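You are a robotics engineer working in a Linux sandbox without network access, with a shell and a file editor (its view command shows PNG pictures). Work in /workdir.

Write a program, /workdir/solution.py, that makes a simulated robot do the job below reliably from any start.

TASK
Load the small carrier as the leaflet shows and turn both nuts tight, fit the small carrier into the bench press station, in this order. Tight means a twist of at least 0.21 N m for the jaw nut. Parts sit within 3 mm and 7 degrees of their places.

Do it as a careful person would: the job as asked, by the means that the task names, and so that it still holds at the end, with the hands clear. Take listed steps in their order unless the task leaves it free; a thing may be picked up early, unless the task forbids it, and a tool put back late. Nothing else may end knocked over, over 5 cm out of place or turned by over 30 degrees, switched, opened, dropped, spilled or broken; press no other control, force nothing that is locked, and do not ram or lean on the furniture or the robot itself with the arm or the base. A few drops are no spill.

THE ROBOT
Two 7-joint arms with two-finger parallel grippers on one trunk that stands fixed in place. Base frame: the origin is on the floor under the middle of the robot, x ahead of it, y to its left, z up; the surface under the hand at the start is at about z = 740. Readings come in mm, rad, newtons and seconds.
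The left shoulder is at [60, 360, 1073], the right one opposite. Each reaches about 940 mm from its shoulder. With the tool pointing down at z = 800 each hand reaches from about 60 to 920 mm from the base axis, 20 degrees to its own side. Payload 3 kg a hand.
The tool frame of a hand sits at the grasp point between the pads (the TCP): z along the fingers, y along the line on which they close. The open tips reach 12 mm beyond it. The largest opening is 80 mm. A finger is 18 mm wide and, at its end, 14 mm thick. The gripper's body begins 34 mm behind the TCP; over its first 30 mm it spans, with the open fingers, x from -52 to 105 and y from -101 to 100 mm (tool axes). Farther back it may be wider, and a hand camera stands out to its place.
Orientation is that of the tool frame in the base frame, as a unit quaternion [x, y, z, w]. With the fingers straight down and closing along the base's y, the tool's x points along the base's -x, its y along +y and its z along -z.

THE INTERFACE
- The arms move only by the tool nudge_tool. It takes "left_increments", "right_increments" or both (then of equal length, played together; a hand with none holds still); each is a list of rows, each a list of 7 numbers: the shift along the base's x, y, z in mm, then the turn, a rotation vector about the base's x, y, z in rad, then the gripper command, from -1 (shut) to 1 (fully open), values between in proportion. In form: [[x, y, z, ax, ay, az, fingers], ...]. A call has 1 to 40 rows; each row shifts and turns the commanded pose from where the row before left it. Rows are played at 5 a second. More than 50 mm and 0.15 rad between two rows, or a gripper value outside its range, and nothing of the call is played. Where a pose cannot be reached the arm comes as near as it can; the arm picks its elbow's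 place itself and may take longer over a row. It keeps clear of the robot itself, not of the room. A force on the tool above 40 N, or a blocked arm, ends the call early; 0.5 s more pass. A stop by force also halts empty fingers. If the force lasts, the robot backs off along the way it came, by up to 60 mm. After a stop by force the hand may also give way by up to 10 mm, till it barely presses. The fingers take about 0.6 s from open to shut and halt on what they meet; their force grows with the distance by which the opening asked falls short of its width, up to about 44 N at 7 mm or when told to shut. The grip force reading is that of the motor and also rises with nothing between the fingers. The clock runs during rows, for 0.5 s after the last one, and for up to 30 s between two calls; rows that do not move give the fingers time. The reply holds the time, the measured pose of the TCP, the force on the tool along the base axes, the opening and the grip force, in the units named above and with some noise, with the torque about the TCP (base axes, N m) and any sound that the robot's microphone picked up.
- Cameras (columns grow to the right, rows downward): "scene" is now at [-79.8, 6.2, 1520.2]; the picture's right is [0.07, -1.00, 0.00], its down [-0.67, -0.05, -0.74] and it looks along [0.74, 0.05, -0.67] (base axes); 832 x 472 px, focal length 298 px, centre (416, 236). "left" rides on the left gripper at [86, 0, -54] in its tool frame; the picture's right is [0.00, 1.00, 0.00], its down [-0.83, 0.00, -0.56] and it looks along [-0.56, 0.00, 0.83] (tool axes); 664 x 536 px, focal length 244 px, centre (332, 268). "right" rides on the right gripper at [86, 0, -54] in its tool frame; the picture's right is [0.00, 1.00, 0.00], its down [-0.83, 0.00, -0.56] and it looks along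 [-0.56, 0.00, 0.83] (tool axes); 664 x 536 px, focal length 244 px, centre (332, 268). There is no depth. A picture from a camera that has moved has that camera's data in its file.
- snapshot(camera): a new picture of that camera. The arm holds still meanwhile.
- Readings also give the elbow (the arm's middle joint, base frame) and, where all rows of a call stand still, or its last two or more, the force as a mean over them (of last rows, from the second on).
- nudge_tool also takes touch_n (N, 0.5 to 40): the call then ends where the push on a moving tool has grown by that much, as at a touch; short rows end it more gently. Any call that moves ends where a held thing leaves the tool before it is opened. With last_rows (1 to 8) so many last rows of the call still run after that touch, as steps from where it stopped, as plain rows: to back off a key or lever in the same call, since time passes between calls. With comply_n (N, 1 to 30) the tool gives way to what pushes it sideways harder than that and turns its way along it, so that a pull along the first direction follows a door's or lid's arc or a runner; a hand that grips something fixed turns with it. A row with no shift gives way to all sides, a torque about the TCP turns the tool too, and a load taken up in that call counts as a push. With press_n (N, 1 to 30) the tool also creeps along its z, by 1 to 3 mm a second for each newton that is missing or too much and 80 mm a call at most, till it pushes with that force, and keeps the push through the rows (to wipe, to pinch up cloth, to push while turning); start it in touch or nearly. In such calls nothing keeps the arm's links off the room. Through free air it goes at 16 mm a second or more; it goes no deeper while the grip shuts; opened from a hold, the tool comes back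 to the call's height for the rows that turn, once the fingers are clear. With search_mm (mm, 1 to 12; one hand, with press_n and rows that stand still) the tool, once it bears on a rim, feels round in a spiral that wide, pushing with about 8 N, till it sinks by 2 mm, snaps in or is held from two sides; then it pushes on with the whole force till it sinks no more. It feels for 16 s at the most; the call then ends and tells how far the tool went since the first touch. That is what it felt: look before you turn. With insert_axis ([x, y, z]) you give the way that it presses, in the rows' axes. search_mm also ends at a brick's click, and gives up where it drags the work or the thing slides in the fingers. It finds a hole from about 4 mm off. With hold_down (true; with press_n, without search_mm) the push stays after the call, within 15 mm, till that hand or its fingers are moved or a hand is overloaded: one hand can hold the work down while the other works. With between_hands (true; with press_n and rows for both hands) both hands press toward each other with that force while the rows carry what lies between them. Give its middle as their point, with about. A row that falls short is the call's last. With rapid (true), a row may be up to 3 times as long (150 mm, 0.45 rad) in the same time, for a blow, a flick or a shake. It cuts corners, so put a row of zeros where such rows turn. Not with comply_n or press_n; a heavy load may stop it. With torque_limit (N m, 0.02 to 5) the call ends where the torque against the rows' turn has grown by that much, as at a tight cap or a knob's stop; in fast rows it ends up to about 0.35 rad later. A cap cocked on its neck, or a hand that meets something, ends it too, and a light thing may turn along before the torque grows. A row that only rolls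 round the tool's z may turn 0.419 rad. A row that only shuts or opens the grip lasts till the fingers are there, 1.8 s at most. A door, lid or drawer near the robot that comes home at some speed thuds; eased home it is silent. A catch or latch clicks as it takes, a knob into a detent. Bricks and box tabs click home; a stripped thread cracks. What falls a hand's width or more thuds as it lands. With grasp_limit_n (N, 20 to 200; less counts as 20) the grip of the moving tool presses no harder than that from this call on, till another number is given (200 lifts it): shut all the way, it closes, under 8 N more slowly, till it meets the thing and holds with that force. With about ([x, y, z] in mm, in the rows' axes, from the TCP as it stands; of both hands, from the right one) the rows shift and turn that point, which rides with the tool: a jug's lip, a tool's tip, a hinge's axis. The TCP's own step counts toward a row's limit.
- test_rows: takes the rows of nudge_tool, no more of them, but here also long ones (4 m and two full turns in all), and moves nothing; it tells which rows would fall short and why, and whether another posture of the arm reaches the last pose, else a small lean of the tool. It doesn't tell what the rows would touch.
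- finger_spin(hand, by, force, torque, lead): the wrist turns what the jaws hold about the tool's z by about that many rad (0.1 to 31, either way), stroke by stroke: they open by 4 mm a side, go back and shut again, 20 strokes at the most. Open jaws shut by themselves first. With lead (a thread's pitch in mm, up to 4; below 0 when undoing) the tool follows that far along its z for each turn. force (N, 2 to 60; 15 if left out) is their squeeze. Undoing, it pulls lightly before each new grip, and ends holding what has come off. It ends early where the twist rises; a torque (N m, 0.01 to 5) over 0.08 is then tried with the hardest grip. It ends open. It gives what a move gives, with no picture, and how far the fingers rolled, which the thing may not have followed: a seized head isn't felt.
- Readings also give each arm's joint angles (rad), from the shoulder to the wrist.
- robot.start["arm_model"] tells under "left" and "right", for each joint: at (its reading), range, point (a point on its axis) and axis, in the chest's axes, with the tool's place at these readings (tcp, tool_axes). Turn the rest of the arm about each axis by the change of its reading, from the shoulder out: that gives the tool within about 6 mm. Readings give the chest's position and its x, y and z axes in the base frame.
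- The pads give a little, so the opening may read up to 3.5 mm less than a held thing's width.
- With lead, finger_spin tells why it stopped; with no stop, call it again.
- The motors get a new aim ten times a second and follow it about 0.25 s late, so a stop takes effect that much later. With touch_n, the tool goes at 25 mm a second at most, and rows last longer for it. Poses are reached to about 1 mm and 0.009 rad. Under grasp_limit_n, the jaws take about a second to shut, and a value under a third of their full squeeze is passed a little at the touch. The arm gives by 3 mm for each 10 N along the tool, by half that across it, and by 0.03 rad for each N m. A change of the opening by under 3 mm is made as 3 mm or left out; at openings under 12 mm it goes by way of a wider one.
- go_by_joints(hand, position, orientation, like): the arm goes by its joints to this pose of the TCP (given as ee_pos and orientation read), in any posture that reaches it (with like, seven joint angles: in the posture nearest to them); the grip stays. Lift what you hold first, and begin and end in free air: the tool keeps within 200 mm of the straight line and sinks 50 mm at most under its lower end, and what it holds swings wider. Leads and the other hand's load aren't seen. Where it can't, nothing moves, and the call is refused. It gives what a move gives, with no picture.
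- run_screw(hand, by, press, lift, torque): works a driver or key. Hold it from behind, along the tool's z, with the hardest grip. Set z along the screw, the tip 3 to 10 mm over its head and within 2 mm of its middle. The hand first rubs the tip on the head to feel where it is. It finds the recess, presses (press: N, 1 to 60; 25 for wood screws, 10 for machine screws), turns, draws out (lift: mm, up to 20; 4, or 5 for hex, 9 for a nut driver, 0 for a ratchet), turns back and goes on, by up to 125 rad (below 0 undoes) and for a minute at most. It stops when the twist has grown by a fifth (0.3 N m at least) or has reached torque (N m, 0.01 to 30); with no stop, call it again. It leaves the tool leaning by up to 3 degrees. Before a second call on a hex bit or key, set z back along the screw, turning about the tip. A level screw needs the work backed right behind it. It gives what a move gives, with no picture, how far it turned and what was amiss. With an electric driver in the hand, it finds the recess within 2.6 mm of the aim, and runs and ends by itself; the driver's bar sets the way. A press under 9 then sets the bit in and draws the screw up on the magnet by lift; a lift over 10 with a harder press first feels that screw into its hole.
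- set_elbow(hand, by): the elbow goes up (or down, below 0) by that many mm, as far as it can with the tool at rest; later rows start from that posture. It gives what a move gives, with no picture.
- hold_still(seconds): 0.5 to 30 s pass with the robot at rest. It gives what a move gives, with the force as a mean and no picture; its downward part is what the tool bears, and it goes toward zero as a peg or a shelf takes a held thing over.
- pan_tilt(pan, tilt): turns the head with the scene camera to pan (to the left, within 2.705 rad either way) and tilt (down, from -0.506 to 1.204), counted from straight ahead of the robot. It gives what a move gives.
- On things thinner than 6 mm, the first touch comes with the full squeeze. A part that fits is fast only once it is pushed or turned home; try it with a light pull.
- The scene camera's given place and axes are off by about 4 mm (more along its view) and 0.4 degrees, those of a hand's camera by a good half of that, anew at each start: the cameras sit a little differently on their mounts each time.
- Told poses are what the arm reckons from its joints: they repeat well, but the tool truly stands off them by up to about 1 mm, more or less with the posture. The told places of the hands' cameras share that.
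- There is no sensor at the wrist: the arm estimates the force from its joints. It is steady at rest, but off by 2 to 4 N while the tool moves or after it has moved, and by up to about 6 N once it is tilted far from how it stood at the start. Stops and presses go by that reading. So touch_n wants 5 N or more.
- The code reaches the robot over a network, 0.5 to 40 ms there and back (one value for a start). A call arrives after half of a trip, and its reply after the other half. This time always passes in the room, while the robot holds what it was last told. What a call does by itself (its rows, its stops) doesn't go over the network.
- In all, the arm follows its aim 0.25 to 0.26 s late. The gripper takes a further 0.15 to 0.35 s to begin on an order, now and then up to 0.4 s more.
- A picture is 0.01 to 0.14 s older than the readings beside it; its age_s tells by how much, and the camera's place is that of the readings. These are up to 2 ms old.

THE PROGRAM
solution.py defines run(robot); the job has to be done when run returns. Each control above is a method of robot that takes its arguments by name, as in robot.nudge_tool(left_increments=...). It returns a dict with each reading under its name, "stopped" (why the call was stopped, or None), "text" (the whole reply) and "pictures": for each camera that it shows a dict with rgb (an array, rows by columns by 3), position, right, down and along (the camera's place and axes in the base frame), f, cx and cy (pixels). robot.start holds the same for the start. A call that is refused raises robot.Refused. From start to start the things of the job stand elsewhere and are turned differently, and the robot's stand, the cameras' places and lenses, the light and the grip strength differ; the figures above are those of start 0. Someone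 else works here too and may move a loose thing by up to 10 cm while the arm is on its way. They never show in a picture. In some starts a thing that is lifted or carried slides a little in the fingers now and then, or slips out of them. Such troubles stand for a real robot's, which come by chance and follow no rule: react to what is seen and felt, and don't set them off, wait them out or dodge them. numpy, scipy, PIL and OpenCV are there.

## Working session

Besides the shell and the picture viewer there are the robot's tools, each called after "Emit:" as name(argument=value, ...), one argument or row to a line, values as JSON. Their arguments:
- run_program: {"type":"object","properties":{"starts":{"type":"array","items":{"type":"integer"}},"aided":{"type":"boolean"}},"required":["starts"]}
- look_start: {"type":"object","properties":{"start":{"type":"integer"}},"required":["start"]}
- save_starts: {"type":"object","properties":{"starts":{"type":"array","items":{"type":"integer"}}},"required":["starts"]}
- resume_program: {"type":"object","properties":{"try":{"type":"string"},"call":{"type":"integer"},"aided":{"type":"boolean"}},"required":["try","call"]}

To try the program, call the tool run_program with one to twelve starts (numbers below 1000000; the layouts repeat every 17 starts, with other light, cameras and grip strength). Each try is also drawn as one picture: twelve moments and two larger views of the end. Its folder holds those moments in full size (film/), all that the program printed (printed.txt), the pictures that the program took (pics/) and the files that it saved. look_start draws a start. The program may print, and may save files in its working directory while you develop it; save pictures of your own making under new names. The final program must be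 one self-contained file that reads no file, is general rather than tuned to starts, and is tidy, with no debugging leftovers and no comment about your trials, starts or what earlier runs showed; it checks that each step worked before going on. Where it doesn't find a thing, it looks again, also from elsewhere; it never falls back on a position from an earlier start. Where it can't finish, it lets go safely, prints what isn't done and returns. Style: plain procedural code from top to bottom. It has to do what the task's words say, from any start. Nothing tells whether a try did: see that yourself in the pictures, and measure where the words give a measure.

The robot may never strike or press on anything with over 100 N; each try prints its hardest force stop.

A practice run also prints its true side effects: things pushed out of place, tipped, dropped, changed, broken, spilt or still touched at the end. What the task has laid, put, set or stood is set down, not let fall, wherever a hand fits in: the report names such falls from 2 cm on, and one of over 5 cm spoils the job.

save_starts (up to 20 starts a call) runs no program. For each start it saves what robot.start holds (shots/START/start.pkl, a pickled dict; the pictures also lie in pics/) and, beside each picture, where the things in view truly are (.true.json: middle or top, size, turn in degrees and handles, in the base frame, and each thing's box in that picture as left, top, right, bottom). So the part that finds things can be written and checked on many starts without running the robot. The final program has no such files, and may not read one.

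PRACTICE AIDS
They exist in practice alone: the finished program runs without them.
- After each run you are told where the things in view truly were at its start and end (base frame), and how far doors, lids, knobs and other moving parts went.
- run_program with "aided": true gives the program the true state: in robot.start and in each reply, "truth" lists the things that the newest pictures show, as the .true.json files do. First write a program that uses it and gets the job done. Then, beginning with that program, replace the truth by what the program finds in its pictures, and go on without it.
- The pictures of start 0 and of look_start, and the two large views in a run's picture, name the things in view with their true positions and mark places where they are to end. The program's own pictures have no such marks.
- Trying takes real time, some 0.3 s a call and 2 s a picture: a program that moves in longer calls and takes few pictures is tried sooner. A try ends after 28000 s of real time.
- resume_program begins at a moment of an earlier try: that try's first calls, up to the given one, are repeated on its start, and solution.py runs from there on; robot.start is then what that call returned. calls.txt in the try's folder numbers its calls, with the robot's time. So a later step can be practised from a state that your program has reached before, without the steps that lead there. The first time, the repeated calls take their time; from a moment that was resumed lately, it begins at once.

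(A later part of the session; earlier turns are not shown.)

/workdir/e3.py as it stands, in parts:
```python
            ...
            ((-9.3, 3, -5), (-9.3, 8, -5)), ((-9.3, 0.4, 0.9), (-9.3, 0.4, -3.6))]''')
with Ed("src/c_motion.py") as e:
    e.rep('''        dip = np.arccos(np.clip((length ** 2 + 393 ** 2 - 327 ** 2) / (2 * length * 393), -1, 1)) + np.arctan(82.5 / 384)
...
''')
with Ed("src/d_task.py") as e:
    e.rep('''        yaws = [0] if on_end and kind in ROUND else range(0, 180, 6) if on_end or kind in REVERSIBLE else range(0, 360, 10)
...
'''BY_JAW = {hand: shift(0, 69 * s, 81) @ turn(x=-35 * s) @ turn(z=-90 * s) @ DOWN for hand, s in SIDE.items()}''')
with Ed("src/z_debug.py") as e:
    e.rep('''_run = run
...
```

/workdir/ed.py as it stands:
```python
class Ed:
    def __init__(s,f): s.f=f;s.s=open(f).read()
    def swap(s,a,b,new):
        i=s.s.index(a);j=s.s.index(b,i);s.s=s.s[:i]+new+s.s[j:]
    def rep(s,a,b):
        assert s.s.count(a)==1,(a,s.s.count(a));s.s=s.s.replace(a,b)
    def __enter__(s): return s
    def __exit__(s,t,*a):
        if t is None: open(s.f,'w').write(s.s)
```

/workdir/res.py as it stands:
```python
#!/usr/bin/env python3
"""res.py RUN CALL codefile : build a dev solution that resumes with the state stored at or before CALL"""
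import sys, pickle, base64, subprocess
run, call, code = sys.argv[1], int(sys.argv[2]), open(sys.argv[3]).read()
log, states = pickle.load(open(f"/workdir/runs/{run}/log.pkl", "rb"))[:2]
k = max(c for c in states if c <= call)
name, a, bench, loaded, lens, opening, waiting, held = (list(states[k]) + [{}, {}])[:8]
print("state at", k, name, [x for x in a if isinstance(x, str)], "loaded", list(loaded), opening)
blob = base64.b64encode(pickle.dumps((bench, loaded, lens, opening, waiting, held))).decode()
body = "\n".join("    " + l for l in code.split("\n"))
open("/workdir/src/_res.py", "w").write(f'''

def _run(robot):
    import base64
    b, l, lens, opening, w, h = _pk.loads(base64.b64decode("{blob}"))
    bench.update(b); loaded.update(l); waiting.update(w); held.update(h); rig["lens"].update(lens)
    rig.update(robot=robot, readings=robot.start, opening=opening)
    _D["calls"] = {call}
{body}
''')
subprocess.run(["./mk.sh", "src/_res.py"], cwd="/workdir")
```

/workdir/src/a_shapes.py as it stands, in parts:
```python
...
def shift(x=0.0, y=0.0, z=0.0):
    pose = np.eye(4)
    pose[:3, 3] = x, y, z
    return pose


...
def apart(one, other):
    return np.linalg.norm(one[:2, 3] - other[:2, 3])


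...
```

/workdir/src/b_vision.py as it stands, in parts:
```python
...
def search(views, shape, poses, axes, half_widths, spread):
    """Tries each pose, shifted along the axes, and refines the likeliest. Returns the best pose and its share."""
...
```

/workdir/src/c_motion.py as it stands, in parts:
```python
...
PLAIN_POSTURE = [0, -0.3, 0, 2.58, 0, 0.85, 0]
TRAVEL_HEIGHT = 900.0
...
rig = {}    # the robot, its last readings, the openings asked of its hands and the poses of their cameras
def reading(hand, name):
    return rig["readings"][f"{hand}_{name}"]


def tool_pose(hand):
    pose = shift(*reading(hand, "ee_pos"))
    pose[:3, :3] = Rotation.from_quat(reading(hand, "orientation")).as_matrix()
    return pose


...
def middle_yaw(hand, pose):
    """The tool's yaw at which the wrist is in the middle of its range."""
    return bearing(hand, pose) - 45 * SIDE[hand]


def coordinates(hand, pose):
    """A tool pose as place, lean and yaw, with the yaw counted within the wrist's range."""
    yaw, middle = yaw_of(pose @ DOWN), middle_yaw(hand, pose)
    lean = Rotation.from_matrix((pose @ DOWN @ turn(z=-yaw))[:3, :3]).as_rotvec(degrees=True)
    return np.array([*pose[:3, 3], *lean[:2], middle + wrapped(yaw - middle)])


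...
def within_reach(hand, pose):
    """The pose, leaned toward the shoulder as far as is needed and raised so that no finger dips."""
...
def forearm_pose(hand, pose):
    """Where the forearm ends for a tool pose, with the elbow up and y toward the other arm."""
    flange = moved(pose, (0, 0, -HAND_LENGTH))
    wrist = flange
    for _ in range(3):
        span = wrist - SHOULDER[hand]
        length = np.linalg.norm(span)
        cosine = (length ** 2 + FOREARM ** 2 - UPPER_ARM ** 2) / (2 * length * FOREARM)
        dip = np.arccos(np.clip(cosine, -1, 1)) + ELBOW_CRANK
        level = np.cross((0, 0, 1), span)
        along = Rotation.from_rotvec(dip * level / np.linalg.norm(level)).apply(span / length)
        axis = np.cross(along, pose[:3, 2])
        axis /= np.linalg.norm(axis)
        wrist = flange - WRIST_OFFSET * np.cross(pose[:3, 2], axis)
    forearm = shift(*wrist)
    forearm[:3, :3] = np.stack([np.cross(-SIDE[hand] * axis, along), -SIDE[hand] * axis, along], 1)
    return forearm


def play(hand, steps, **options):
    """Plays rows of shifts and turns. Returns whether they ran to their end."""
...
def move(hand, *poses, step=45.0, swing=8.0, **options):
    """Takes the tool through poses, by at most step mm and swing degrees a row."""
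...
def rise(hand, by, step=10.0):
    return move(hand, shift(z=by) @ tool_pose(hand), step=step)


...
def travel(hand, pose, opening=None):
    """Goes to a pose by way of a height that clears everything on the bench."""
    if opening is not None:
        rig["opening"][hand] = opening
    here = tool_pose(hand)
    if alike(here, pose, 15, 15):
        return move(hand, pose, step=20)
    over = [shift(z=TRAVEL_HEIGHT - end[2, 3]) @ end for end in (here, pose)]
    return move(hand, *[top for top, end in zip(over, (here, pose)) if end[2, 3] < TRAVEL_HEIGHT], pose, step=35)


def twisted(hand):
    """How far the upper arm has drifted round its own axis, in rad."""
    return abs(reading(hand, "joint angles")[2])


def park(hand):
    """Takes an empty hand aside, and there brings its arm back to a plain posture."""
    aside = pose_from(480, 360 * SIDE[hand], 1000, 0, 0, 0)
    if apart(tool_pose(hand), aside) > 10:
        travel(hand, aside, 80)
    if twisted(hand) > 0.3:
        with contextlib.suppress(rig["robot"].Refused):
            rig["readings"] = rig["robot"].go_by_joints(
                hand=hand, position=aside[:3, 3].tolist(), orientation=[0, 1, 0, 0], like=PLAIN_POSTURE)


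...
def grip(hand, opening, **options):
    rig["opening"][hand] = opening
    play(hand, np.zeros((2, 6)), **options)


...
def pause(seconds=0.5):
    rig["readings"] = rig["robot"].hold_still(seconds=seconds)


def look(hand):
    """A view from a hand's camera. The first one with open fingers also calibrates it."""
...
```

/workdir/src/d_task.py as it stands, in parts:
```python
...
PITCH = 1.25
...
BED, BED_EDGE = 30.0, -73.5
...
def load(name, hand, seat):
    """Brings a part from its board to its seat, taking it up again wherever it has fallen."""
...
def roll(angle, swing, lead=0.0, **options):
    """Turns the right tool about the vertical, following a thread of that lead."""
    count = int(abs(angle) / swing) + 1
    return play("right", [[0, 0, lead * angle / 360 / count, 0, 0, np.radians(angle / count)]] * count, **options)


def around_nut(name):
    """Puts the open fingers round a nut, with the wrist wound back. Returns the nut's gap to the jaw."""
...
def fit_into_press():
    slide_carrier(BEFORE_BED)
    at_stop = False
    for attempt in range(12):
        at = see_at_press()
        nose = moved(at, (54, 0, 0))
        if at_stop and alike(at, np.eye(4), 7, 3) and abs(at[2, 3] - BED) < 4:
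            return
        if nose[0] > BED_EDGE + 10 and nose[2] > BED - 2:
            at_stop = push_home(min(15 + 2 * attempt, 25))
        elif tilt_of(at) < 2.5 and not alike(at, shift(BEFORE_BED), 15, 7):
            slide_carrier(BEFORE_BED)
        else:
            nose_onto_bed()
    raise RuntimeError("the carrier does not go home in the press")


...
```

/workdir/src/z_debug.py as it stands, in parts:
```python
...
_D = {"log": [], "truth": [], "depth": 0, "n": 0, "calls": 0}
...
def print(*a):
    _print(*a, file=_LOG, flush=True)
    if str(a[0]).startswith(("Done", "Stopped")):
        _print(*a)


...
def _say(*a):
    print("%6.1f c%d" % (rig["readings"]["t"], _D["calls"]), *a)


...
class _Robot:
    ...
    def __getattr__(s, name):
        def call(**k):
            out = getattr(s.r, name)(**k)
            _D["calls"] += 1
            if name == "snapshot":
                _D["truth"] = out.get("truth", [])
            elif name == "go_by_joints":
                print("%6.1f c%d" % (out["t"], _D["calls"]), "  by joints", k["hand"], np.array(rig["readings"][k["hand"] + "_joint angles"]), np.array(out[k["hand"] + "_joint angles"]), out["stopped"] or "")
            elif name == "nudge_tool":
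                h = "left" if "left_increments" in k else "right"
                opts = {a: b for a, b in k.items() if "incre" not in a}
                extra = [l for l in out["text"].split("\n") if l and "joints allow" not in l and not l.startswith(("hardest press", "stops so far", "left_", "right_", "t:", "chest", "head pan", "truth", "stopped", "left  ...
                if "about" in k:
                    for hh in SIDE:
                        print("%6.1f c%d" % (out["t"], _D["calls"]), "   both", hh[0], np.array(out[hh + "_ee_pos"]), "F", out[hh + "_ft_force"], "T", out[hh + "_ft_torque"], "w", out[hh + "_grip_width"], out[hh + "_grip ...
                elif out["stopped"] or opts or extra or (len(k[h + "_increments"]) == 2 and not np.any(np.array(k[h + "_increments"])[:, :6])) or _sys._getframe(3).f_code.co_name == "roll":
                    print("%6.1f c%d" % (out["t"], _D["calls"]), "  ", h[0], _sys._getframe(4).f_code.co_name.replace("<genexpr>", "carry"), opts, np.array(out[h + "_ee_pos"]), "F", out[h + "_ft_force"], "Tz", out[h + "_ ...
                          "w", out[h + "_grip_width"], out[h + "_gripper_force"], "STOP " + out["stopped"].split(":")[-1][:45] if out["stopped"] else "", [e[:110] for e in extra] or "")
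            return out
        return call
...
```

```bash
cd /workdir && ./pl.sh 038_start67 590 660 | cut -c1-200; echo; ./pl.sh 038_start62 505 560 | cut -c1-200
```

```text
 958.4 c592 #592 see_at_press stack (798.4 91.3 738.8 y0.3 t0.4) share 0.78 | true-est [-0.3 0.1] z [740.0, 838.0] yaw 0.0 tilt 0
 958.4 c592 #592 see_at_press press (962.2 90.9 738.1 y0.0 t0.0) share 0.98
 958.4 c592 == nose_onto_bed
 970.3 c595 l nose_onto_bed {'touch_n': 8} [798.8 160.3 819.2] F [-1.1, -0.7, 2.1] Tz 0.21 w 55.9 0.1
 976.7 c598 r nose_onto_bed {'touch_n': 8} [799.8 22.6 819.7] F [2.0, -2.1, 1.0] Tz 0.3 w 55.9 0.0
 983.0 c601 both l [775.6 159.3 850.3] F [0.2, 0.6, -7.6] T [0.05, 0.27, -0.06] w 35.9 20.0
 983.0 c601 both r [775.7 21.3 849.7] F [0.8, -0.8, -7.8] T [0.05, 0.12, 0.32] w 35.9 20.3
 985.9 c602 both l [832.1 159.8 856.8] F [-0.7, -1.2, -7.6] T [0.0, -0.2, 0.06] w 35.9 19.7
 985.9 c602 both r [832.9 21.7 855.5] F [2.3, 1.1, -7.9] T [-0.25, 0.05, 0.3] w 35.9 19.7
 988.9 c603 both l [842.4 158.9 843.3] F [-1.5, -1.5, -7.5] T [0.1, -0.11, -0.13] w 35.9 20.3
 988.9 c603 both r [841. 20.9 843.2] F [4.5, 1.9, -6.2] T [-0.25, 0.21, 0.28] w 35.9 20.0
 990.0 c604 l let_go {'touch_n': 6} [842. 158.8 843.3] F [-2.5, -1.6, -7.8] Tz -0.02 w 35.9 20.3 TOUCH
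 991.2 c605 l let_go {} [842.8 160.3 843.5] F [-0.3, -0.3, 1.6] Tz 0.12 w 45.9 0.0
 993.8 c607 r let_go {'touch_n': 6} [840.9 20.8 842.9] F [1.0, -0.5, -4.0] Tz 0.27 w 35.9 20.1 TOUCH
 994.9 c608 r let_go {} [841. 20.8 843.2] F [1.1, -1.0, 1.1] Tz 0.29 w 45.9 0.0
 997.6 c610 r travel {} [836. 13.9 902. ] F [2.7, 0.5, 1.0] Tz 0.31 w 79.9 0.0 ['right hand out of reach, approached as far as the arm can: row 2 (row 2: joint 4 at its e
 997.6 c610 == see_at_press
1002.6 c613 #613 see_at_press stack (854.5 90.0 762.9 y-0.1 t9.7) share 0.77 | true-est [-0.5 0.1] z [738.0, 870.0] yaw 0.0 tilt 10
1002.6 c613 #613 see_at_press press (961.2 90.6 739.1 y0.0 t0.0) share 0.71
1002.6 c613 == push_home
1012.9 c616 l push_home {'touch_n': 8} [744.9 89.9 769.3] F [-0.3, -1.6, 0.7] Tz 0.22 w 51.8 0.0
1020.2 c619 l push_home {'touch_n': 17} [801.5 89.3 796.9] F [-5.5, -0.4, -7.2] Tz 0.01 w 28.1 19.6 TOUCH
1026.6 c624 == see_at_press
1028.9 c627 #627 see_at_press stack (906.8 89.2 769.1 y-0.6 t0.4) share 0.72 | true-est [0.4 0.3] z [770.0, 868.0] yaw 0.0 tilt 0
1028.9 c627 #627 see_at_press press (961.5 90.3 738.5 y0.1 t0.0) share 0.83
1028.9 c627 == push_home
1038.6 c630 l push_home {'touch_n': 8} [793.8 88.8 838.7] F [-0.3, -1.8, -0.5] Tz 0.29 w 52.2 0.0 STOP the force on the tool passed its limit at 43
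1043.4 c633 == see_at_press
1045.8 c636 #636 see_at_press stack (907.8 89.3 768.5 y-0.3 t0.2) share 0.76 | true-est [-0.5 0.5] z [770.0, 868.0] yaw 0.0 tilt 0
1045.8 c636 #636 see_at_press press (960.7 90.6 738.0 y-0.0 t0.0) share 0.92
1045.8 c636 == push_home
1055.7 c639 l push_home {'touch_n': 8} [801.5 90.9 793.6] F [-2.6, -0.1, 0.7] Tz 0.04 w 51.8 0.1
1059.2 c642 l push_home {'touch_n': 21} [809.1 89.8 794.3] F [-4.9, 1.1, -0.1] Tz 0.06 w 28.1 20.0 TOUCH
1065.1 c647 == see_at_press
1067.5 c650 #650 see_at_press stack (913.8 88.9 768.6 y-0.3 t0.1) share 0.75 | true-est [-1.3 -0.1] z [770.0, 868.0] yaw 0.0 tilt 0
1067.5 c650 #650 see_at_press press (960.9 90.6 738.2 y-0.0 t0.0) share 0.90
1067.5 c650 == push_home
1076.6 c653 l push_home {'touch_n': 8} [798.1 86.8 826.2] F [-0.6, 0.1, 0.1] Tz 0.18 w 52.2 0.1 TOUCH
1081.6 c656 == see_at_press
1084.0 c659 #659 see_at_press stack (913.4 89.2 768.6 y-0.1 t0.3) share 0.74 | true-est [-1. -0.] z [770.0, 868.0] yaw 0.0 tilt 0
1084.0 c659 #659 see_at_press press (960.7 90.5 738.1 y-0.0 t0.0) share 0.90
1084.0 c659 == push_home
Stopped: the carrier was not found. Not done: fitting into the press.
Traceback (most recent call last):
 File "solution.py", line 1319, in slide_carrier
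 take_hold(grasp, width, 56)
 ~~~~~~~~~^^^^^^^^^^^^^^^^^^
 File "solution.py", line 1300, in take_hold
 over_carrier("left", shift(z=40) @ grasp, opening)
 ~~~~~~~~~~~~^^^^^^^^^^^^^^^^^^^^^^^^^^^^^^^^^^^^^^
 File "solution.py", line 849, in over_carrier
 find(hand, "carrier")
 ~~~~^^^^^^^^^^^^^^^^^
 File "solution.py", line 819, in find
 raise RuntimeError(f"the {name} was not found")
RuntimeError: the carrier was not found

 760.5 c507 #507 see_at_press stack (798.4 89.6 739.8 y-0.3 t0.2) share 0.89 | true-est [-0.9 -0.7] z [740.0, 838.0] yaw 0.0 tilt 0
 760.5 c507 #507 see_at_press press (962.8 91.0 739.7 y0.0 t0.0) share 0.98
 760.5 c507 == nose_onto_bed
 772.5 c510 l nose_onto_bed {'touch_n': 8} [798.8 159. 821. ] F [2.0, -1.5, 1.0] Tz -0.08 w 56.0 0.0
 778.9 c513 r nose_onto_bed {'touch_n': 8} [797.5 20.3 821.4] F [1.4, -3.1, 0.2] Tz 0.26 w 55.7 0.1
 785.6 c516 both l [775.7 159.2 851.3] F [0.5, 1.5, -8.5] T [0.23, 0.19, -0.19] w 35.9 31.8
 785.6 c516 both r [775.6 20.8 851.3] F [2.8, -5.6, -10.6] T [0.41, 0.11, -0.18] w 35.9 32.1
 788.5 c517 both l [833.2 160. 856.1] F [-1.3, -1.4, -9.7] T [0.13, 0.12, -0.33] w 35.9 32.3
 788.5 c517 both r [832.9 21.5 856.8] F [1.0, -3.7, -10.6] T [0.64, -0.04, 0.38] w 35.9 31.8
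 791.5 c518 both l [842.3 160. 844.3] F [-6.4, -3.5, -3.8] T [0.48, -0.16, -0.31] w 35.9 31.8
 791.5 c518 both r [840.9 21.3 844.6] F [3.3, -2.2, -7.3] T [0.43, 0.22, 0.25] w 35.9 32.4
 792.6 c519 l let_go {'touch_n': 6} [842.8 159.9 844.5] F [-4.0, -2.3, -6.5] Tz -0.46 w 35.9 31.9 TOUCH
 794.3 c520 l let_go {} [842.5 160. 844.8] F [1.8, -1.2, -0.8] Tz -0.11 w 46.0 0.0
 796.6 c522 r let_go {'touch_n': 6} [840.6 20.5 844.6] F [-0.2, -3.3, -7.7] Tz 0.36 w 35.9 31.9 TOUCH
 797.7 c523 r let_go {} [840.6 21.6 844.9] F [1.4, -1.7, -0.3] Tz 0.39 w 46.0 0.1
 799.9 c525 r travel {} [836.2 15. 902.2] F [0.7, -2.9, -0.7] Tz 0.3 w 80.0 0.1 ['right hand out of reach, approached as far as the arm can: row 2 (row 2: joint 4 at its 
 799.9 c525 == see_at_press
 805.0 c528 #528 see_at_press stack (855.7 90.1 764.0 y-0.5 t9.9) share 0.84 | true-est [-0.5 -0.3] z [738.0, 870.0] yaw 0.0 tilt 10
 805.0 c528 #528 see_at_press press (962.2 90.7 739.9 y0.1 t0.0) share 0.90
 805.0 c528 == push_home
 815.2 c531 l push_home {'touch_n': 8} [746.7 91.4 769.7] F [0.1, -1.9, 1.9] Tz 0.25 w 51.9 0.0
 823.0 c534 l push_home {'touch_n': 17} [802.7 90. 794.6] F [0.2, -2.8, -5.7] Tz 0.06 w 27.9 31.9 TOUCH
 829.0 c539 == see_at_press
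 831.3 c542 #542 see_at_press stack (907.3 89.5 770.0 y-0.1 t0.3) share 0.80 | true-est [-0.6 -0.6] z [770.0, 868.0] yaw 0.0 tilt 0
 831.3 c542 #542 see_at_press press (960.3 90.8 739.7 y0.0 t0.0) share 0.88
 831.3 c542 == push_home
 841.1 c545 l push_home {'touch_n': 8} [800.1 90.7 794.4] F [-0.3, -2.3, 0.8] Tz 0.31 w 52.1 0.0
 846.4 c548 l push_home {'touch_n': 19} [855.4 91.8 794.4] F [-5.3, 0.6, 1.6] Tz -0.25 w 27.9 32.7 TOUCH
 852.0 c553 == see_at_press
 854.1 c556 #556 see_at_press stack (959.4 91.4 770.0 y0.0 t0.2) share 0.79 | true-est [-0.7 -0.3] z [770.0, 868.0] yaw 0.0 tilt 0
 854.1 c556 #556 see_at_press press (960.4 90.9 739.8 y-0.0 t0.0) share 1.00
Done: the carrier is loaded, its nuts are tight and it stands in the press.
 860.7 c557 RETURNED
```

```bash
cd /workdir && grep -n "stops so far\|passed its limit\|blocked" runs/038_start62/log.txt runs/038_start67/log.txt | cut -c1-250; grep -n -i "stop" runs/038_start62/calls.txt | cut -c1-220 | head -30; sed -n '528,536p' runs/038_start62/calls.txt | cut -c1-300; cat runs/038_start62/printed.txt | tail -5; for r in runs/03[48]_*; do echo $r $(./pl.sh $(basename $r) | grep "push_home {'touch_n': [12][0-9]" | awk '{print $7}' | tr -d '['); done
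```

```text
runs/038_start62/log.txt:371: 829.0 c539    l push_home {} [782.5 102.9 827.1] F [0.3, -2.4, 0.8] Tz 0.22 w 52.1 0.0 STOP  the force on the tool passed its limit at 40 
runs/038_start62/log.txt:373: 830.3 c540    l travel {} [777.1 111.8 870. ] F [-7.0, -3.1, 1.8] Tz -0.34 w 80.0 0.0 STOP  the force on the tool passed its limit at 48 
runs/038_start62/log.txt:381: 852.0 c553    l push_home {} [827.  101.7 842. ] F [0.3, -1.1, 0.6] Tz -0.03 w 52.1 0.1 STOP  the force on the tool passed its limit at 41 
runs/038_start62/log.txt:383: 853.1 c554    l travel {} [825.9 105.8 866.7] F [-0.5, -2.7, 0.3] Tz 0.09 w 80.0 0.0 STOP  the force on the tool passed its limit at 40 
runs/038_start62/log.txt:386: 860.7 c557    l travel {} [825.9 106.8 877.7] F [-0.1, -1.2, 0.3] Tz 0.06 w 80.0 0.0 STOP  the force on the tool passed its limit at 40 
runs/038_start67/log.txt:441:1026.6 c624    l push_home {} [774.  108.2 834.4] F [0.5, -0.3, 0.1] Tz 0.02 w 52.2 0.0 STOP  the force on the tool passed its limit at 44 
runs/038_start67/log.txt:443:1027.9 c625    l travel {} [759.4 103.2 914.9] F [1.5, -1.8, 4.0] Tz 0.18 w 79.9 0.1 STOP  the force on the tool passed its limit at 40 
runs/038_start67/log.txt:447:1035.5 c628    l travel {} [787.3  93.  891. ] F [0.6, 0.2, 0.3] Tz 0.06 w 52.2 0.0 STOP  the force on the tool passed its limit at 40 
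runs/038_start67/log.txt:448:1038.6 c630    l push_home {'touch_n': 8} [793.8  88.8 838.7] F [-0.3, -1.8, -0.5] Tz 0.29 w 52.2 0.0 STOP  the force on the tool passed its limit at 43 
528 805.1 s snapshot
529 812.5 s nudge_tool
530 813.5 s nudge_tool
531 815.2 s nudge_tool
532 817.0 s nudge_tool
533 819.7 s nudge_tool
534 823.0 s nudge_tool
535 823.7 s nudge_tool
536 824.4 s nudge_tool
Done: the carrier is loaded, its nuts are tight and it stands in the press.
runs/034_start46 853.7
runs/034_start47 855.2
runs/034_start48 855.4
runs/034_start49
runs/034_start50 855.9
runs/034_start51 855.2
runs/034_start52 854.
runs/034_start53 856.3
runs/034_start54 855.6
runs/034_start55 854.3
runs/034_start56 854.1
runs/034_start57 855.1
runs/038_start58 854.8
runs/038_start59 855.4
runs/038_start60 854.9
runs/038_start61 855.
runs/038_start62 802.7 855.4
runs/038_start63 855.1
runs/038_start64 856.8
runs/038_start65
runs/038_start66 855.3
runs/038_start67 801.5 809.1 828.
runs/038_start68 855.6
runs/038_start69 855.5
```

```bash
cd /workdir && ./pl.sh 038_start67 660 760 | cut -c1-200 | head -60; ls runs/038_start67/pics | tail -32 | grep png
```

```text
1093.7 c662 l push_home {'touch_n': 8} [798.6 87.4 819.7] F [0.1, -0.3, -1.1] Tz 0.24 w 52.2 0.1 TOUCH
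1098.9 c665 == see_at_press
1101.3 c668 #668 see_at_press stack (911.1 88.1 768.7 y4.8 t0.2) share 0.76 | true-est [0.2 0.2] z [770.0, 868.0] yaw 5.0 tilt 0
1101.3 c668 #668 see_at_press press (960.6 90.7 738.1 y-0.0 t0.0) share 0.88
1101.3 c668 == push_home
1110.8 c671 l push_home {'touch_n': 8} [796.6 80.2 824.1] F [-0.1, -1.1, -0.4] Tz 0.12 w 52.2 0.0 TOUCH
1115.8 c674 == see_at_press
1118.3 c677 #677 see_at_press stack (911.1 88.0 768.6 y4.9 t0.2) share 0.75 | true-est [0.1 0.4] z [770.0, 868.0] yaw 5.0 tilt 0
1118.3 c677 #677 see_at_press press (960.4 90.5 738.0 y-0.0 t0.0) share 0.88
1118.3 c677 == push_home
1128.1 c680 l push_home {'touch_n': 8} [795.5 79.9 821.1] F [-1.6, 0.5, 0.2] Tz -0.04 w 51.8 0.0 TOUCH
1132.9 c683 == see_at_press
1135.4 c686 #686 see_at_press stack (910.9 88.2 768.6 y5.1 t0.2) share 0.75 | true-est [0.2 0.3] z [770.0, 868.0] yaw 5.0 tilt 0
1135.4 c686 #686 see_at_press press (960.2 90.7 738.0 y-0.0 t0.0) share 0.91
1135.4 c686 == push_home
1144.8 c689 l push_home {'touch_n': 8} [796.6 79.4 817. ] F [-2.2, -0.8, -0.6] Tz 0.17 w 51.8 0.0 TOUCH
1151.0 c692 l push_home {'touch_n': 25} [828. 89.3 811.1] F [0.0, 1.3, 11.2] Tz 0.39 w 27.8 20.3 TOUCH
1157.2 c697 == see_at_press
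1159.8 c700 #700 see_at_press stack (938.6 88.9 768.3 y-0.2 t0.4) share 0.73 | true-est [ 0.5 -0.1] z [770.0, 868.0] yaw 0.0 tilt 0
1159.8 c700 #700 see_at_press press (960.7 90.5 737.9 y0.1 t0.0) share 0.93
1159.8 c700 == slide_carrier
1166.8 c701 r travel {} [854.1 -23.5 891. ] F [3.6, 1.2, 1.2] Tz 0.48 w 79.9 0.0 ['right hand out of reach, approached as far as the arm can: row 2 (row 2: joint 4 at its
1169.7 c704 #704 follow_carrier stack (938.5 89.2 769.5 y-0.4 t0.5) share 0.77 | true-est [ 0.6 -0.5] z [770.0, 868.0] yaw 0.0 tilt 0
1174.9 c706 l take_hold {'touch_n': 8} [831.5 90.2 778.7] F [-0.5, -0.6, 2.1] Tz 0.19 w 55.9 0.0 TOUCH
1178.3 c710 #710 follow_carrier stack (937.6 94.1 741.8 y-2.7 t0.1) share 0.27 | true-est [ 1.7 -7.4] z [770.0, 868.0] yaw 0.0 tilt 0
1178.3 c710 #710 follow_carrier stack (1059.8 74.9 741.4 y-28.6 t0.0) share 0.43 | true-est [-126.4 -9.6] z [770.0, 868.0] yaw 0.0 tilt 0
1236.3 c717 l travel {} [620.1 55.3 975. ] F [-1.2, 0.6, -0.4] Tz -0.05 w 79.9 0.1 ['left hand out of reach, approached as far as the arm can: row 4 (row 4: the arm would
Stopped: the carrier was not found. Not done: fitting into the press.
Traceback (most recent call last):
 File "solution.py", line 1319, in slide_carrier
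 take_hold(grasp, width, 56)
 ~~~~~~~~~^^^^^^^^^^^^^^^^^^
 File "solution.py", line 1300, in take_hold
 over_carrier("left", shift(z=40) @ grasp, opening)
 ~~~~~~~~~~~~^^^^^^^^^^^^^^^^^^^^^^^^^^^^^^^^^^^^^^
 File "solution.py", line 849, in over_carrier
 find(hand, "carrier")
 ~~~~^^^^^^^^^^^^^^^^^
 File "solution.py", line 819, in find
 raise RuntimeError(f"the {name} was not found")
RuntimeError: the carrier was not found
1258.0 c722 == wind_up
1280.8 c725 by joints left [-0.3 -0.3 0.3 2.6 0.1 0.9 -0.1] [-0. -0.3 0. 2.6 0. 0.8 -0. ]
1281.5 c726 r travel {} [855.7 -23.3 926.4] F [2.4, 1.2, 2.1] Tz 0.26 w 79.9 0.1 ['right hand out of reach, approached as far as the arm can: row 1 (row 1: joint 4 at its
1286.2 c727 by joints right [ 0.3 1.5 -0.4 0.1 1. 1.2 -1.5] [-0. -0.3 0. 2.6 0. 0.8 -0. ]
1286.2 c727 RETURNED
646_left.png
667_left.png
682_left.png
691_left.png
706_left.png
715_left.png
724_left.png
733_left.png
743_left.png
757_left.png
761_left.png
767_left.png
771_left.png
774_left.png
777_left.png
781_left.png
```

```bash
cd /workdir && cat > e4.py <<'EOF'
from ed import Ed
with Ed("src/c_motion.py") as e:
    e.rep('''    return move(hand, shift(z=by) @ tool_pose(hand), step=step)''','''    return move(hand, within_reach(hand, shift(z=by) @ tool_pose(hand)), step=step)''')
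    e.rep('''    over = [shift(z=TRAVEL_HEIGHT - end[2, 3]) @ end for end in (here, pose)]''',
          '''    over = [within_reach(hand, shift(z=TRAVEL_HEIGHT - end[2, 3]) @ end) for end in (here, pose)]''')
    e.rep('''    if apart(tool_pose(hand), aside) > 10:
        travel(hand, aside, 80)
    if twisted(hand) > 0.3:
        with contextlib.suppress(rig["robot"].Refused):
            rig["readings"] = rig["robot"].go_by_joints(
                hand=hand, position=aside[:3, 3].tolist(), orientation=[0, 1, 0, 0], like=PLAIN_POSTURE)
''','''    for _ in range(3):
        if apart(tool_pose(hand), aside) > 10:
            travel(hand, aside, 80)
    if twisted(hand) > 0.3 or apart(tool_pose(hand), aside) > 10:
        with contextlib.suppress(rig["robot"].Refused):
            rig["readings"] = rig["robot"].go_by_joints(
                hand=hand, position=aside[:3, 3].tolist(), orientation=[0, 1, 0, 0], like=PLAIN_POSTURE)
    if apart(tool_pose(hand), aside) > 100:
        raise RuntimeError(f"the {hand} hand does not get out of the way")
''')
with Ed("src/d_task.py") as e:
    e.rep('''nose[2] > BED - 2:''','''nose[2] > BED - 8:''')
    e.rep('''with contextlib.suppress(rig["robot"].Refused):
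                action(hand)''','''with contextlib.suppress(RuntimeError, rig["robot"].Refused):
                action(hand)''')
with Ed("src/z_debug.py") as e:
    e.rep('''[e[:110] for e in extra] or "")
            return out''','''[e[:400] for e in extra] or "")
            return out''')
EOF
python e4.py
cat > t5.py <<'EOF'
def tz(sec=0.5):
    pause(sec); return reading("right","ft_torque")[2]
def nutyaw():
    look("right"); return [(t["yaw"]) for t in sorted(_D["truth"],key=lambda t:t["centre"][1]) if t["name"]=="jaw nut"]
_say("!! 0.5", np.round([tz() for _ in range(12)],2).tolist())
_say("!! 3", np.round([tz(3) for _ in range(8)],2).tolist())
_say("!! text", rig["readings"]["text"][:900])
r=[]
for _ in range(8):
    play("right",np.zeros((10,6))); r.append(reading("right","ft_torque")[2])
_say("!! rows", r)
for name,pre in (("right nut",100),("left nut",70),("right nut",0),("left nut",0)):
    around_nut(name)
    grip("right",0)
    _say("!! idle",name,np.mean([tz() for _ in range(8)]).round(2), nutyaw())
    if pre: roll(-pre,8,PITCH)
    y0=coordinates("right",tool_pose("right"))[5]
    for k in range(20):
        roll(-3,5)
        _say("!!",name,"%.1f"%(y0-coordinates("right",tool_pose("right"))[5]),"Tz %.2f"%np.mean([tz() for _ in range(5)]),"w",reading("right","grip_width"), nutyaw() if k%2 else "")
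    grip("right",47)
    _say("!! open",name,np.mean([tz() for _ in range(8)]).round(2), nutyaw())
EOF
./res.py 038_start65 333 t5.py
```

```text
1754 solution.py
state at 333 tighten ['right nut'] loaded ['left dowel', 'right dowel', 'nylon pad', 'far side plate', 'near side plate', 'finned head', 'clamp jaw', 'left nut', 'right nut'] {'left': 0, 'right': 47.0}
```

Emit:
resume_program(
  try="038_start65",
  call=333,
  aided=true,
)

```text
start 65: the program ran to its end; ended at 516 s after 3 calls; force stops 0; side effects: sc carrier is still touched; picture: runs/039_start65/film.png
truly, at the start (base frame, mm): small carrier middle [665.0, 57.0, 789.0], turned -98.0 degrees; carrier dowel middle [612.0, 431.0, 757.0], turned -83.0 degrees; side plate middle [674.0, 413.0, 767.0], turned -83.0 degrees; carrier dowel middle [617.0, 386.0, 757.0], turned -83.0 degrees; side plate middle [686.0, 313.0, 767.0], turned -83.0 degrees; nylon pad middle [791.0, 313.0, 758.0], turned -83.0 degrees; finned head middle [777.0, 437.0, 781.0], turned -83.0 degrees; clamp jaw middle [856.0, -164.0, 763.0], turned -75.0 degrees; short guide middle [716.0, -134.0, 764.0], turned -75.0 degrees; guide drift middle [739.0, -219.0, 761.0], turned -75.0 degrees; short guide middle [727.0, -176.0, 764.0], turned -75.0 degrees; guide drift middle [751.0, -261.0, 761.0], turned -75.0 degrees; jaw nut middle [781.0, -143.0, 765.0], turned -75.0 degrees; jaw nut middle [802.0, -220.0, 765.0], turned -75.0 degrees; bench press station top [910.0, 90.0, 770.0], turned -90.0 degrees; jaw board middle [796.0, -180.0, 752.0], turned -75.0 degrees
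truly, at the end (base frame, mm): small carrier middle [590.0, 92.0, 789.0], turned -91.0 degrees; side plate middle [596.0, 92.0, 766.0], turned -91.0 degrees; side plate middle [684.0, 91.0, 766.0], turned -91.0 degrees; finned head middle [640.0, 91.0, 787.0], turned -91.0 degrees; clamp jaw middle [640.0, 91.0, 819.0], turned -90.0 degrees; short guide middle [716.0, -134.0, 764.0], turned -75.0 degrees; guide drift middle [739.0, -219.0, 761.0], turned -75.0 degrees; short guide middle [727.0, -176.0, 764.0], turned -75.0 degrees; guide drift middle [751.0, -261.0, 761.0], turned -75.0 degrees; jaw nut middle [639.0, 25.0, 832.0], turned -28.0 degrees; jaw nut middle [640.0, 157.0, 832.0], turned -29.0 degrees; jaw board middle [796.0, -180.0, 752.0], turned -75.0 degrees; head board middle [725.0, 368.0, 747.0], turned -83.0 degrees
Traceback (most recent call last):
  File "solution.py", line 1716, in run
    _run(_Robot(robot))
    ~~~~^^^^^^^^^^^^^^^
  File "solution.py", line 1729, in _run
    bench.update(b); loaded.update(l); waiting.update(w); held.update(h); rig["lens"].update(lens)
                                                                          ~~~^^^^^^^^
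KeyError: 'lens'
```

```bash
cd /workdir && grep -A14 '!! text' runs/039_start65/log.txt | cut -c1-200; grep '!!' runs/039_start65/log.txt | cut -c1-200
```

```text
(no output)
```

```bash
cd /workdir && sed -i 's/; rig\["lens"\].update(lens)/; rig["lens"] = lens/' res.py && ./res.py 038_start65 333 t5.py
```

```text
1754 solution.py
state at 333 tighten ['right nut'] loaded ['left dowel', 'right dowel', 'nylon pad', 'far side plate', 'near side plate', 'finned head', 'clamp jaw', 'left nut', 'right nut'] {'left': 0, 'right': 47.0}
```

Emit:
resume_program(
  try="038_start65",
  call=333,
  aided=true,
)

```text
start 65: the program ran to its end; ended at 692 s after 158 calls; force stops 0; side effects: sc carrier is still touched; sc nut0 is still touched; picture: runs/040_start65/film.png
truly, at the start (base frame, mm): small carrier middle [665.0, 57.0, 789.0], turned -98.0 degrees; carrier dowel middle [612.0, 431.0, 757.0], turned -83.0 degrees; side plate middle [674.0, 413.0, 767.0], turned -83.0 degrees; carrier dowel middle [617.0, 386.0, 757.0], turned -83.0 degrees; side plate middle [686.0, 313.0, 767.0], turned -83.0 degrees; nylon pad middle [791.0, 313.0, 758.0], turned -83.0 degrees; finned head middle [777.0, 437.0, 781.0], turned -83.0 degrees; clamp jaw middle [856.0, -164.0, 763.0], turned -75.0 degrees; short guide middle [716.0, -134.0, 764.0], turned -75.0 degrees; guide drift middle [739.0, -219.0, 761.0], turned -75.0 degrees; short guide middle [727.0, -176.0, 764.0], turned -75.0 degrees; guide drift middle [751.0, -261.0, 761.0], turned -75.0 degrees; jaw nut middle [781.0, -143.0, 765.0], turned -75.0 degrees; jaw nut middle [802.0, -220.0, 765.0], turned -75.0 degrees; bench press station top [910.0, 90.0, 770.0], turned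 -90.0 degrees; jaw board middle [796.0, -180.0, 752.0], turned -75.0 degrees
truly, at the end (base frame, mm): small carrier middle [591.0, 92.0, 789.0], turned -91.0 degrees; side plate middle [596.0, 92.0, 766.0], turned -91.0 degrees; nylon pad middle [641.0, 92.0, 756.0], turned -91.0 degrees; finned head middle [641.0, 91.0, 787.0], turned -91.0 degrees; clamp jaw middle [640.0, 91.0, 819.0], turned -90.0 degrees; short guide middle [716.0, -134.0, 764.0], turned -75.0 degrees; guide drift middle [739.0, -219.0, 761.0], turned -75.0 degrees; short guide middle [727.0, -176.0, 764.0], turned -75.0 degrees; guide drift middle [751.0, -261.0, 761.0], turned -75.0 degrees; jaw nut middle [639.0, 25.0, 831.0], turned -154.0 degrees; jaw nut middle [641.0, 157.0, 832.0], turned -29.0 degrees; bench press station top [910.0, 90.0, 770.0], turned -90.0 degrees; jaw board middle [796.0, -180.0, 752.0], turned -75.0 degrees; head board middle [725.0, 368.0, 747.0], turned -83.0 degrees
Traceback (most recent call last):
  File "solution.py", line 1751, in _run
    _say("!!",name,"%.1f"%(y0-coordinates("right",tool_pose("right"))[5]),"Tz %.2f"%np.mean([tz() for _ in range(5)]),"w",reading("right","grip_width"), nutyaw() if k%2 else "")
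                                                                                                                                                         ~~~~~~^^
  File "solution.py", line 1735, in nutyaw
    look("right"); return [(t["yaw"]) for t in sorted(_D["truth"],key=lambda t:t["centre"][1]) if t["name"]=="jaw nut"]
                                               ~~~~~~^^^^^^^^^^^^^^^^^^^^^^^^^^^^^^^^^^^^^^^^^
  File "solution.py", line 1735, in <lambda>
    look("right"); return [(t["yaw"]) for t in sorted(_D["truth"],key=lambda t:t["centre"][1]) if t["name"]=="jaw nut"]
                                                                               ~^^^^^^^^^^
KeyError: 'centre'
```

```bash
cd /workdir && grep -A14 '!! text' runs/040_start65/log.txt | cut -c1-200; grep '!!' runs/040_start65/log.txt | cut -c1-200
```

```text
 555.7 c353 !! text t: 555.7
left_ee_pos: [488.5, 93.7, 767.4]
left_orientation: [0.004, 0.965, 0.0, 0.26]
left_ft_force: [-1.5, 1.7, 0.0]
left_mean force: [-0.92, 1.81, 0.03]
left_ft_torque: [0.47, -0.09, 0.19]
left_grip_width: 41.9
left_gripper_force: 23.2
left_joint angles: [-0.496, 0.836, 0.97, 2.368, -2.068, 0.81, 2.075]
left_elbow: [326.0, 426.0, 1250.0]
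right_ee_pos: [639.8, 25.6, 839.1]
right_orientation: [0.91, 0.415, 0.004, -0.001]
right_ft_force: [-0.4, -1.8, -1.3]
right_mean force: [-0.43, -1.77, -1.31]
right_ft_torque: [0.17, -0.07, -0.11]
 527.7 c345 !! 0.5 [-0.12, -0.12, -0.12, -0.12, -0.12, -0.12, -0.11, -0.12, -0.12, -0.12, -0.11, -0.12]
 555.7 c353 !! 3 [-0.11, -0.12, -0.12, -0.12, -0.12, -0.12, -0.12, -0.11]
 555.7 c353 !! text t: 555.7
 575.8 c361 !! rows [-0.12, -0.11, -0.11, -0.12, -0.12, -0.13, -0.13, -0.13]
 589.1 c375 !! idle right nut -0.17 [-27.0, -29.0]
 598.0 c382 !! right nut 2.8 Tz 0.01 w 28.7 
 604.7 c390 !! right nut 5.7 Tz 0.02 w 28.7 [-132.0, -29.0]
 610.4 c396 !! right nut 8.7 Tz 0.02 w 28.7 
 617.2 c404 !! right nut 11.6 Tz 0.07 w 28.7 [-138.0, -29.0]
 622.9 c410 !! right nut 14.2 Tz 0.05 w 28.7 
 629.6 c418 !! right nut 17.5 Tz -0.02 w 28.7 [-143.0, -29.0]
 635.4 c424 !! right nut 20.4 Tz -0.09 w 28.7 
 642.1 c432 !! right nut 23.2 Tz -0.03 w 28.7 [-149.0, -29.0]
 647.8 c438 !! right nut 26.2 Tz 0.05 w 28.7 
 654.5 c446 !! right nut 29.4 Tz 0.04 w 28.7 [-153.0, -29.0]
 660.3 c452 !! right nut 32.3 Tz -0.07 w 29.0 
 667.0 c460 !! right nut 35.3 Tz 0.03 w 29.0 [-153.0, -29.0]
 672.7 c466 !! right nut 38.5 Tz -0.05 w 29.4 
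 679.4 c474 !! right nut 41.4 Tz -0.07 w 29.4 [-154.0, -29.0]
 685.2 c480 !! right nut 44.5 Tz -0.08 w 29.4 
```

```bash
cd /workdir && cat > t6.py <<'EOF'
import re,glob,numpy as np,pickle
rows=[]
for d in sorted(glob.glob("runs/03[48]_*")):
    L=open(d+"/log.txt").read().split("\n")
    eps=[];cur=None
    for l in L:
        if "== tighten " in l: cur=dict(name=l.split()[-2],r=[],yaw=None);eps.append(cur)
        elif "==" in l: cur=None
        elif cur is not None:
            m=re.search(r"r tighten (\{.*?\}) .*Tz (\S+) w (\S+) (\S+)",l)
            if m: cur["r"].append((float(m[2]),float(m[3]),float(m[4]),"STOP" in l))
            m=re.search(r"around_nut nut.* yaw (\S+)",l)
            if m: cur["yaw"]=float(m[1])
    if not eps: continue
    g=np.median([r[2] for e in eps for r in e["r"][:-1]])
    slip=[r[0] for e in eps if len(e["r"])>5 for r in e["r"][2:-1]]
    idle=[r[0] for e in eps for r in (e["r"][0],e["r"][-1])]
    log=pickle.load(open(d+"/log.pkl","rb"))[0]
    T=[x["truth"] for x in log if x["by"] in("see_at_press","around_nut") and sum(t["name"]=="jaw nut" for t in x["truth"])==2 and any(t["name"]=="small carrier" for t in x["truth"])][-1]
    c=[t["yaw"] for t in T if t["name"]=="small carrier"][0]
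    n=[((t["yaw"]-c+150)%360-150) for t in sorted([t for t in T if t["name"]=="jaw nut"],key=lambda t:t["centre"][1])]
    n=[x-360 if x>100 else x for x in n]
    rows.append((g,d[5:],len(eps),np.mean(slip),np.mean(idle),n))
for g,d,k,s,i,n in sorted(rows): print("%.1f"%g,d,k,"slip %.2f idle %.2f diff %.2f"%(s,i,s-i),n,sum(n))
print([t for t in T if t["name"]=="jaw nut"][0])
EOF
python t6.py
```

```text
19.9 038_start67 13 slip 0.26 idle 0.16 diff 0.09 [-108.0, 0.0] -108.0
22.1 034_start49 7 slip 0.22 idle 0.10 diff 0.12 [-78.0, -16.0] -94.0
22.9 038_start64 9 slip 0.17 idle 0.02 diff 0.15 [-101.0, 1.0] -100.0
22.9 038_start65 14 slip 0.19 idle 0.05 diff 0.14 [-55.0, -42.0] -97.0
27.9 034_start46 10 slip 0.23 idle 0.10 diff 0.13 [-51.0, -40.0] -91.0
29.0 034_start57 6 slip 0.21 idle -0.00 diff 0.21 [-77.0, -40.0] -117.0
30.0 034_start53 6 slip 0.24 idle 0.02 diff 0.21 [-133.0, 4.0] -129.0
30.8 034_start47 6 slip 0.31 idle 0.12 diff 0.19 [-91.0, -14.0] -105.0
31.1 038_start66 6 slip 0.25 idle -0.02 diff 0.27 [-93.0, -38.0] -131.0
31.9 038_start62 6 slip 0.30 idle 0.11 diff 0.19 [-63.0, -46.0] -109.0
32.0 034_start56 5 slip 0.21 idle -0.05 diff 0.25 [-43.0, -100.0] -143.0
32.8 034_start54 4 slip 0.32 idle 0.15 diff 0.17 [-94.0, 0.0] -94.0
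33.9 034_start52 8 slip 0.17 idle -0.03 diff 0.20 [-85.0, -46.0] -131.0
34.0 038_start61 5 slip 0.24 idle -0.00 diff 0.25 [-51.0, -57.0] -108.0
35.5 038_start68 5 slip 0.11 idle -0.11 diff 0.22 [-43.0, -81.0] -124.0
36.9 034_start48 5 slip 0.38 idle 0.20 diff 0.18 [-68.0, -40.0] -108.0
37.0 034_start51 6 slip 0.31 idle 0.11 diff 0.20 [-91.0, -2.0] -93.0
37.9 034_start50 4 slip 0.35 idle 0.03 diff 0.32 [-86.0, -44.0] -130.0
38.1 038_start58 4 slip 0.52 idle 0.20 diff 0.32 [-69.0, -69.0] -138.0
39.8 038_start60 6 slip 0.49 idle 0.15 diff 0.34 [-65.0, -60.0] -125.0
41.0 038_start69 4 slip 0.43 idle 0.12 diff 0.30 [-157.0, 58.0] -99.0
42.0 038_start59 4 slip 0.17 idle -0.04 diff 0.21 [-91.0, -7.0] -98.0
42.0 038_start63 4 slip 0.34 idle -0.02 diff 0.36 [-70.0, -63.0] -133.0
43.0 034_start55 4 slip 0.25 idle -0.03 diff 0.29 [-95.0, -18.0] -113.0
{'name': 'jaw nut', 'centre': [958.0, 24.0, 861.0], 'size': [30.0, 30.0, 15.0], 'yaw': 113.0, 'tilt': 0, 'foot_top_z': [853.0, 869.0]}
```

```bash
cd /workdir && cat > t5.py <<'EOF'
def nutyaw():
    look("right"); return [(t["yaw"]) for t in sorted([t for t in _D["truth"] if t["name"]=="jaw nut"],key=lambda t:t["centre"][1])]
def yaw(): return coordinates("right",tool_pose("right"))[5]
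def trial(lim,ang=60,swing=8):
    y=yaw(); t0=reading("right","ft_torque")[2]; ok=roll(-ang,swing,torque_limit=lim)
    return "%s%.0f"%("" if ok else "S",y-yaw())
around_nut("right nut")
for lim in (0.04,0.07,0.1,0.14,0.18):
    r=[]
    for k in range(5):
        r.append(trial(lim,50))
    roll(middle_yaw("right",tool_pose("right"))+150-yaw(),23)
    _say("!! free",lim,r)
def spin(**k):
    rig["readings"]=rig["robot"].finger_spin(hand="right",**k)
    _say("!! spin",k,rig["readings"]["stopped"],[l for l in rig["readings"]["text"].split("\n") if not l.startswith(("left_","right_","truth","chest","head","t:"))], nutyaw(), reading("right","grip_width"))
for name in ("right nut","left nut","right nut","left nut"):
    around_nut(name)
    _say("!!",name,nutyaw())
    spin(by=6.0,lead=1.25,torque=0.3,force=60)
    grip("right",47)
for name in ("right nut","left nut"):
    for lim in (0.12,0.16,0.2,0.24,0.28,0.32,0.36):
        around_nut(name)
        r=[]
        for k in range(5):
            grip("right",0)
            r.append(trial(lim,50))
            grip("right",47)
        _say("!! tight",name,lim,r,nutyaw())
EOF
./res.py 038_start65 333 t5.py
```

```text
1762 solution.py
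state at 333 tighten ['right nut'] loaded ['left dowel', 'right dowel', 'nylon pad', 'far side plate', 'near side plate', 'finned head', 'clamp jaw', 'left nut', 'right nut'] {'left': 0, 'right': 47.0}
```

Emit:
resume_program(
  try="038_start65",
  call=333,
  aided=true,
)

```text
start 65: the program ran to its end; ended at 1054 s after 372 calls; force stops 0; side effects: sc carrier is still touched; picture: runs/041_start65/film.png
truly, at the start (base frame, mm): small carrier middle [665.0, 57.0, 789.0], turned -98.0 degrees; carrier dowel middle [612.0, 431.0, 757.0], turned -83.0 degrees; side plate middle [674.0, 413.0, 767.0], turned -83.0 degrees; carrier dowel middle [617.0, 386.0, 757.0], turned -83.0 degrees; side plate middle [686.0, 313.0, 767.0], turned -83.0 degrees; nylon pad middle [791.0, 313.0, 758.0], turned -83.0 degrees; finned head middle [777.0, 437.0, 781.0], turned -83.0 degrees; clamp jaw middle [856.0, -164.0, 763.0], turned -75.0 degrees; short guide middle [716.0, -134.0, 764.0], turned -75.0 degrees; guide drift middle [739.0, -219.0, 761.0], turned -75.0 degrees; short guide middle [727.0, -176.0, 764.0], turned -75.0 degrees; guide drift middle [751.0, -261.0, 761.0], turned -75.0 degrees; jaw nut middle [781.0, -143.0, 765.0], turned -75.0 degrees; jaw nut middle [802.0, -220.0, 765.0], turned -75.0 degrees; bench press station top [910.0, 90.0, 770.0], turned -90.0 degrees; jaw board middle [796.0, -180.0, 752.0], turned -75.0 degrees
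truly, at the end (base frame, mm): small carrier middle [590.0, 91.0, 789.0], turned -91.0 degrees; side plate middle [596.0, 91.0, 766.0], turned -91.0 degrees; side plate middle [683.0, 89.0, 766.0], turned -91.0 degrees; finned head middle [640.0, 90.0, 787.0], turned -91.0 degrees; clamp jaw middle [639.0, 90.0, 819.0], turned -91.0 degrees; short guide middle [716.0, -134.0, 764.0], turned -75.0 degrees; guide drift middle [739.0, -219.0, 761.0], turned -75.0 degrees; short guide middle [727.0, -176.0, 764.0], turned -75.0 degrees; guide drift middle [751.0, -261.0, 761.0], turned -75.0 degrees; jaw nut middle [638.0, 24.0, 831.0], turned -160.0 degrees; jaw nut middle [641.0, 156.0, 831.0], turned -136.0 degrees; head board middle [725.0, 368.0, 747.0], turned -83.0 degrees; jaw board middle [796.0, -180.0, 752.0], turned -75.0 degrees
```

```bash
cd /workdir && grep '!!' runs/041_start65/log.txt | cut -c1-900
```

```text
 527.6 c342 !! free 0.04 ['S11', 'S7', 'S23', '50', 'S39']
 538.9 c348 !! free 0.07 ['S14', '50', 'S43', '50', 'S10']
 552.0 c354 !! free 0.1 ['50', '50', 'S27', '50', '50']
 565.0 c360 !! free 0.14 ['S37', '51', '50', '50', '50']
 577.3 c366 !! free 0.18 ['50', '50', '50', '50', '50']
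 580.7 c371 !! right nut [-28.0, -29.0]
 598.0 c374 !! spin {'by': 6.0, 'lead': 1.25, 'torque': 0.3, 'force': 60} the twist at the wrist rose to the torque asked for ['fingers rolled: 1.972', 'strokes: 3', 'stopped: the twist at the wrist rose to the torque asked for'] [-158.0, -29.0] 44.6
 609.8 c385 !! left nut [-158.0, -29.0]
 627.3 c388 !! spin {'by': 6.0, 'lead': 1.25, 'torque': 0.3, 'force': 60} the twist at the wrist rose to the torque asked for ['fingers rolled: 1.518', 'strokes: 3', 'stopped: the twist at the wrist rose to the torque asked for'] [-158.0, -127.0] 45.5
 637.3 c398 !! right nut [-158.0, -127.0]
 651.9 c401 !! spin {'by': 6.0, 'lead': 1.25, 'torque': 0.3, 'force': 60} the twist at the wrist rose to the torque asked for ['fingers rolled: 0.192', 'strokes: 2', 'stopped: the twist at the wrist rose to the torque asked for'] [-158.0, -127.0] 45.5
 661.2 c411 !! left nut [-158.0, -127.0]
 684.5 c414 !! spin {'by': 6.0, 'lead': 1.25, 'torque': 0.3, 'force': 60} None ['fingers rolled: 6.004', 'strokes: 3'] [-158.0, -133.0] 45.2
 715.6 c439 !! tight right nut 0.12 ['S43', 'S-0', 'S0', 'S0', 'S0'] [-158.0, -133.0]
 736.7 c459 !! tight right nut 0.16 ['S13', 'S0', 'S1', 'S0', 'S0'] [-158.0, -133.0]
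 758.0 c479 !! tight right nut 0.2 ['S11', 'S2', 'S1', 'S1', 'S0'] [-158.0, -133.0]
 783.5 c500 !! tight right nut 0.24 ['S16', 'S28', 'S1', 'S2', '50'] [-159.0, -133.0]
 811.5 c520 !! tight right nut 0.28 ['S45', 'S30', 'S1', 'S31', '50'] [-159.0, -133.0]
 838.7 c540 !! tight right nut 0.32 ['50', 'S28', 'S26', '50', 'S9'] [-160.0, -133.0]
 871.1 c561 !! tight right nut 0.36 ['49', '50', 'S37', '50', '50'] [-160.0, -133.0]
 903.2 c585 !! tight left nut 0.12 ['S0', 'S0', 'S0', 'S0', 'S0'] [-160.0, -133.0]
 925.0 c605 !! tight left nut 0.16 ['S0', 'S1', 'S1', 'S1', 'S3'] [-160.0, -133.0]
 946.9 c625 !! tight left nut 0.2 ['S-0', 'S1', 'S0', 'S0', 'S1'] [-160.0, -133.0]
 969.7 c645 !! tight left nut 0.24 ['S1', '50', 'S5', 'S1', 'S3'] [-160.0, -134.0]
 998.0 c665 !! tight left nut 0.28 ['50', 'S39', 'S34', '50', 'S9'] [-160.0, -135.0]
1025.9 c685 !! tight left nut 0.32 ['50', 'S7', 'S1', 'S46', 'S15'] [-160.0, -135.0]
1054.3 c705 !! tight left nut 0.36 ['50', 'S10', '50', 'S10', '50'] [-160.0, -136.0]
```

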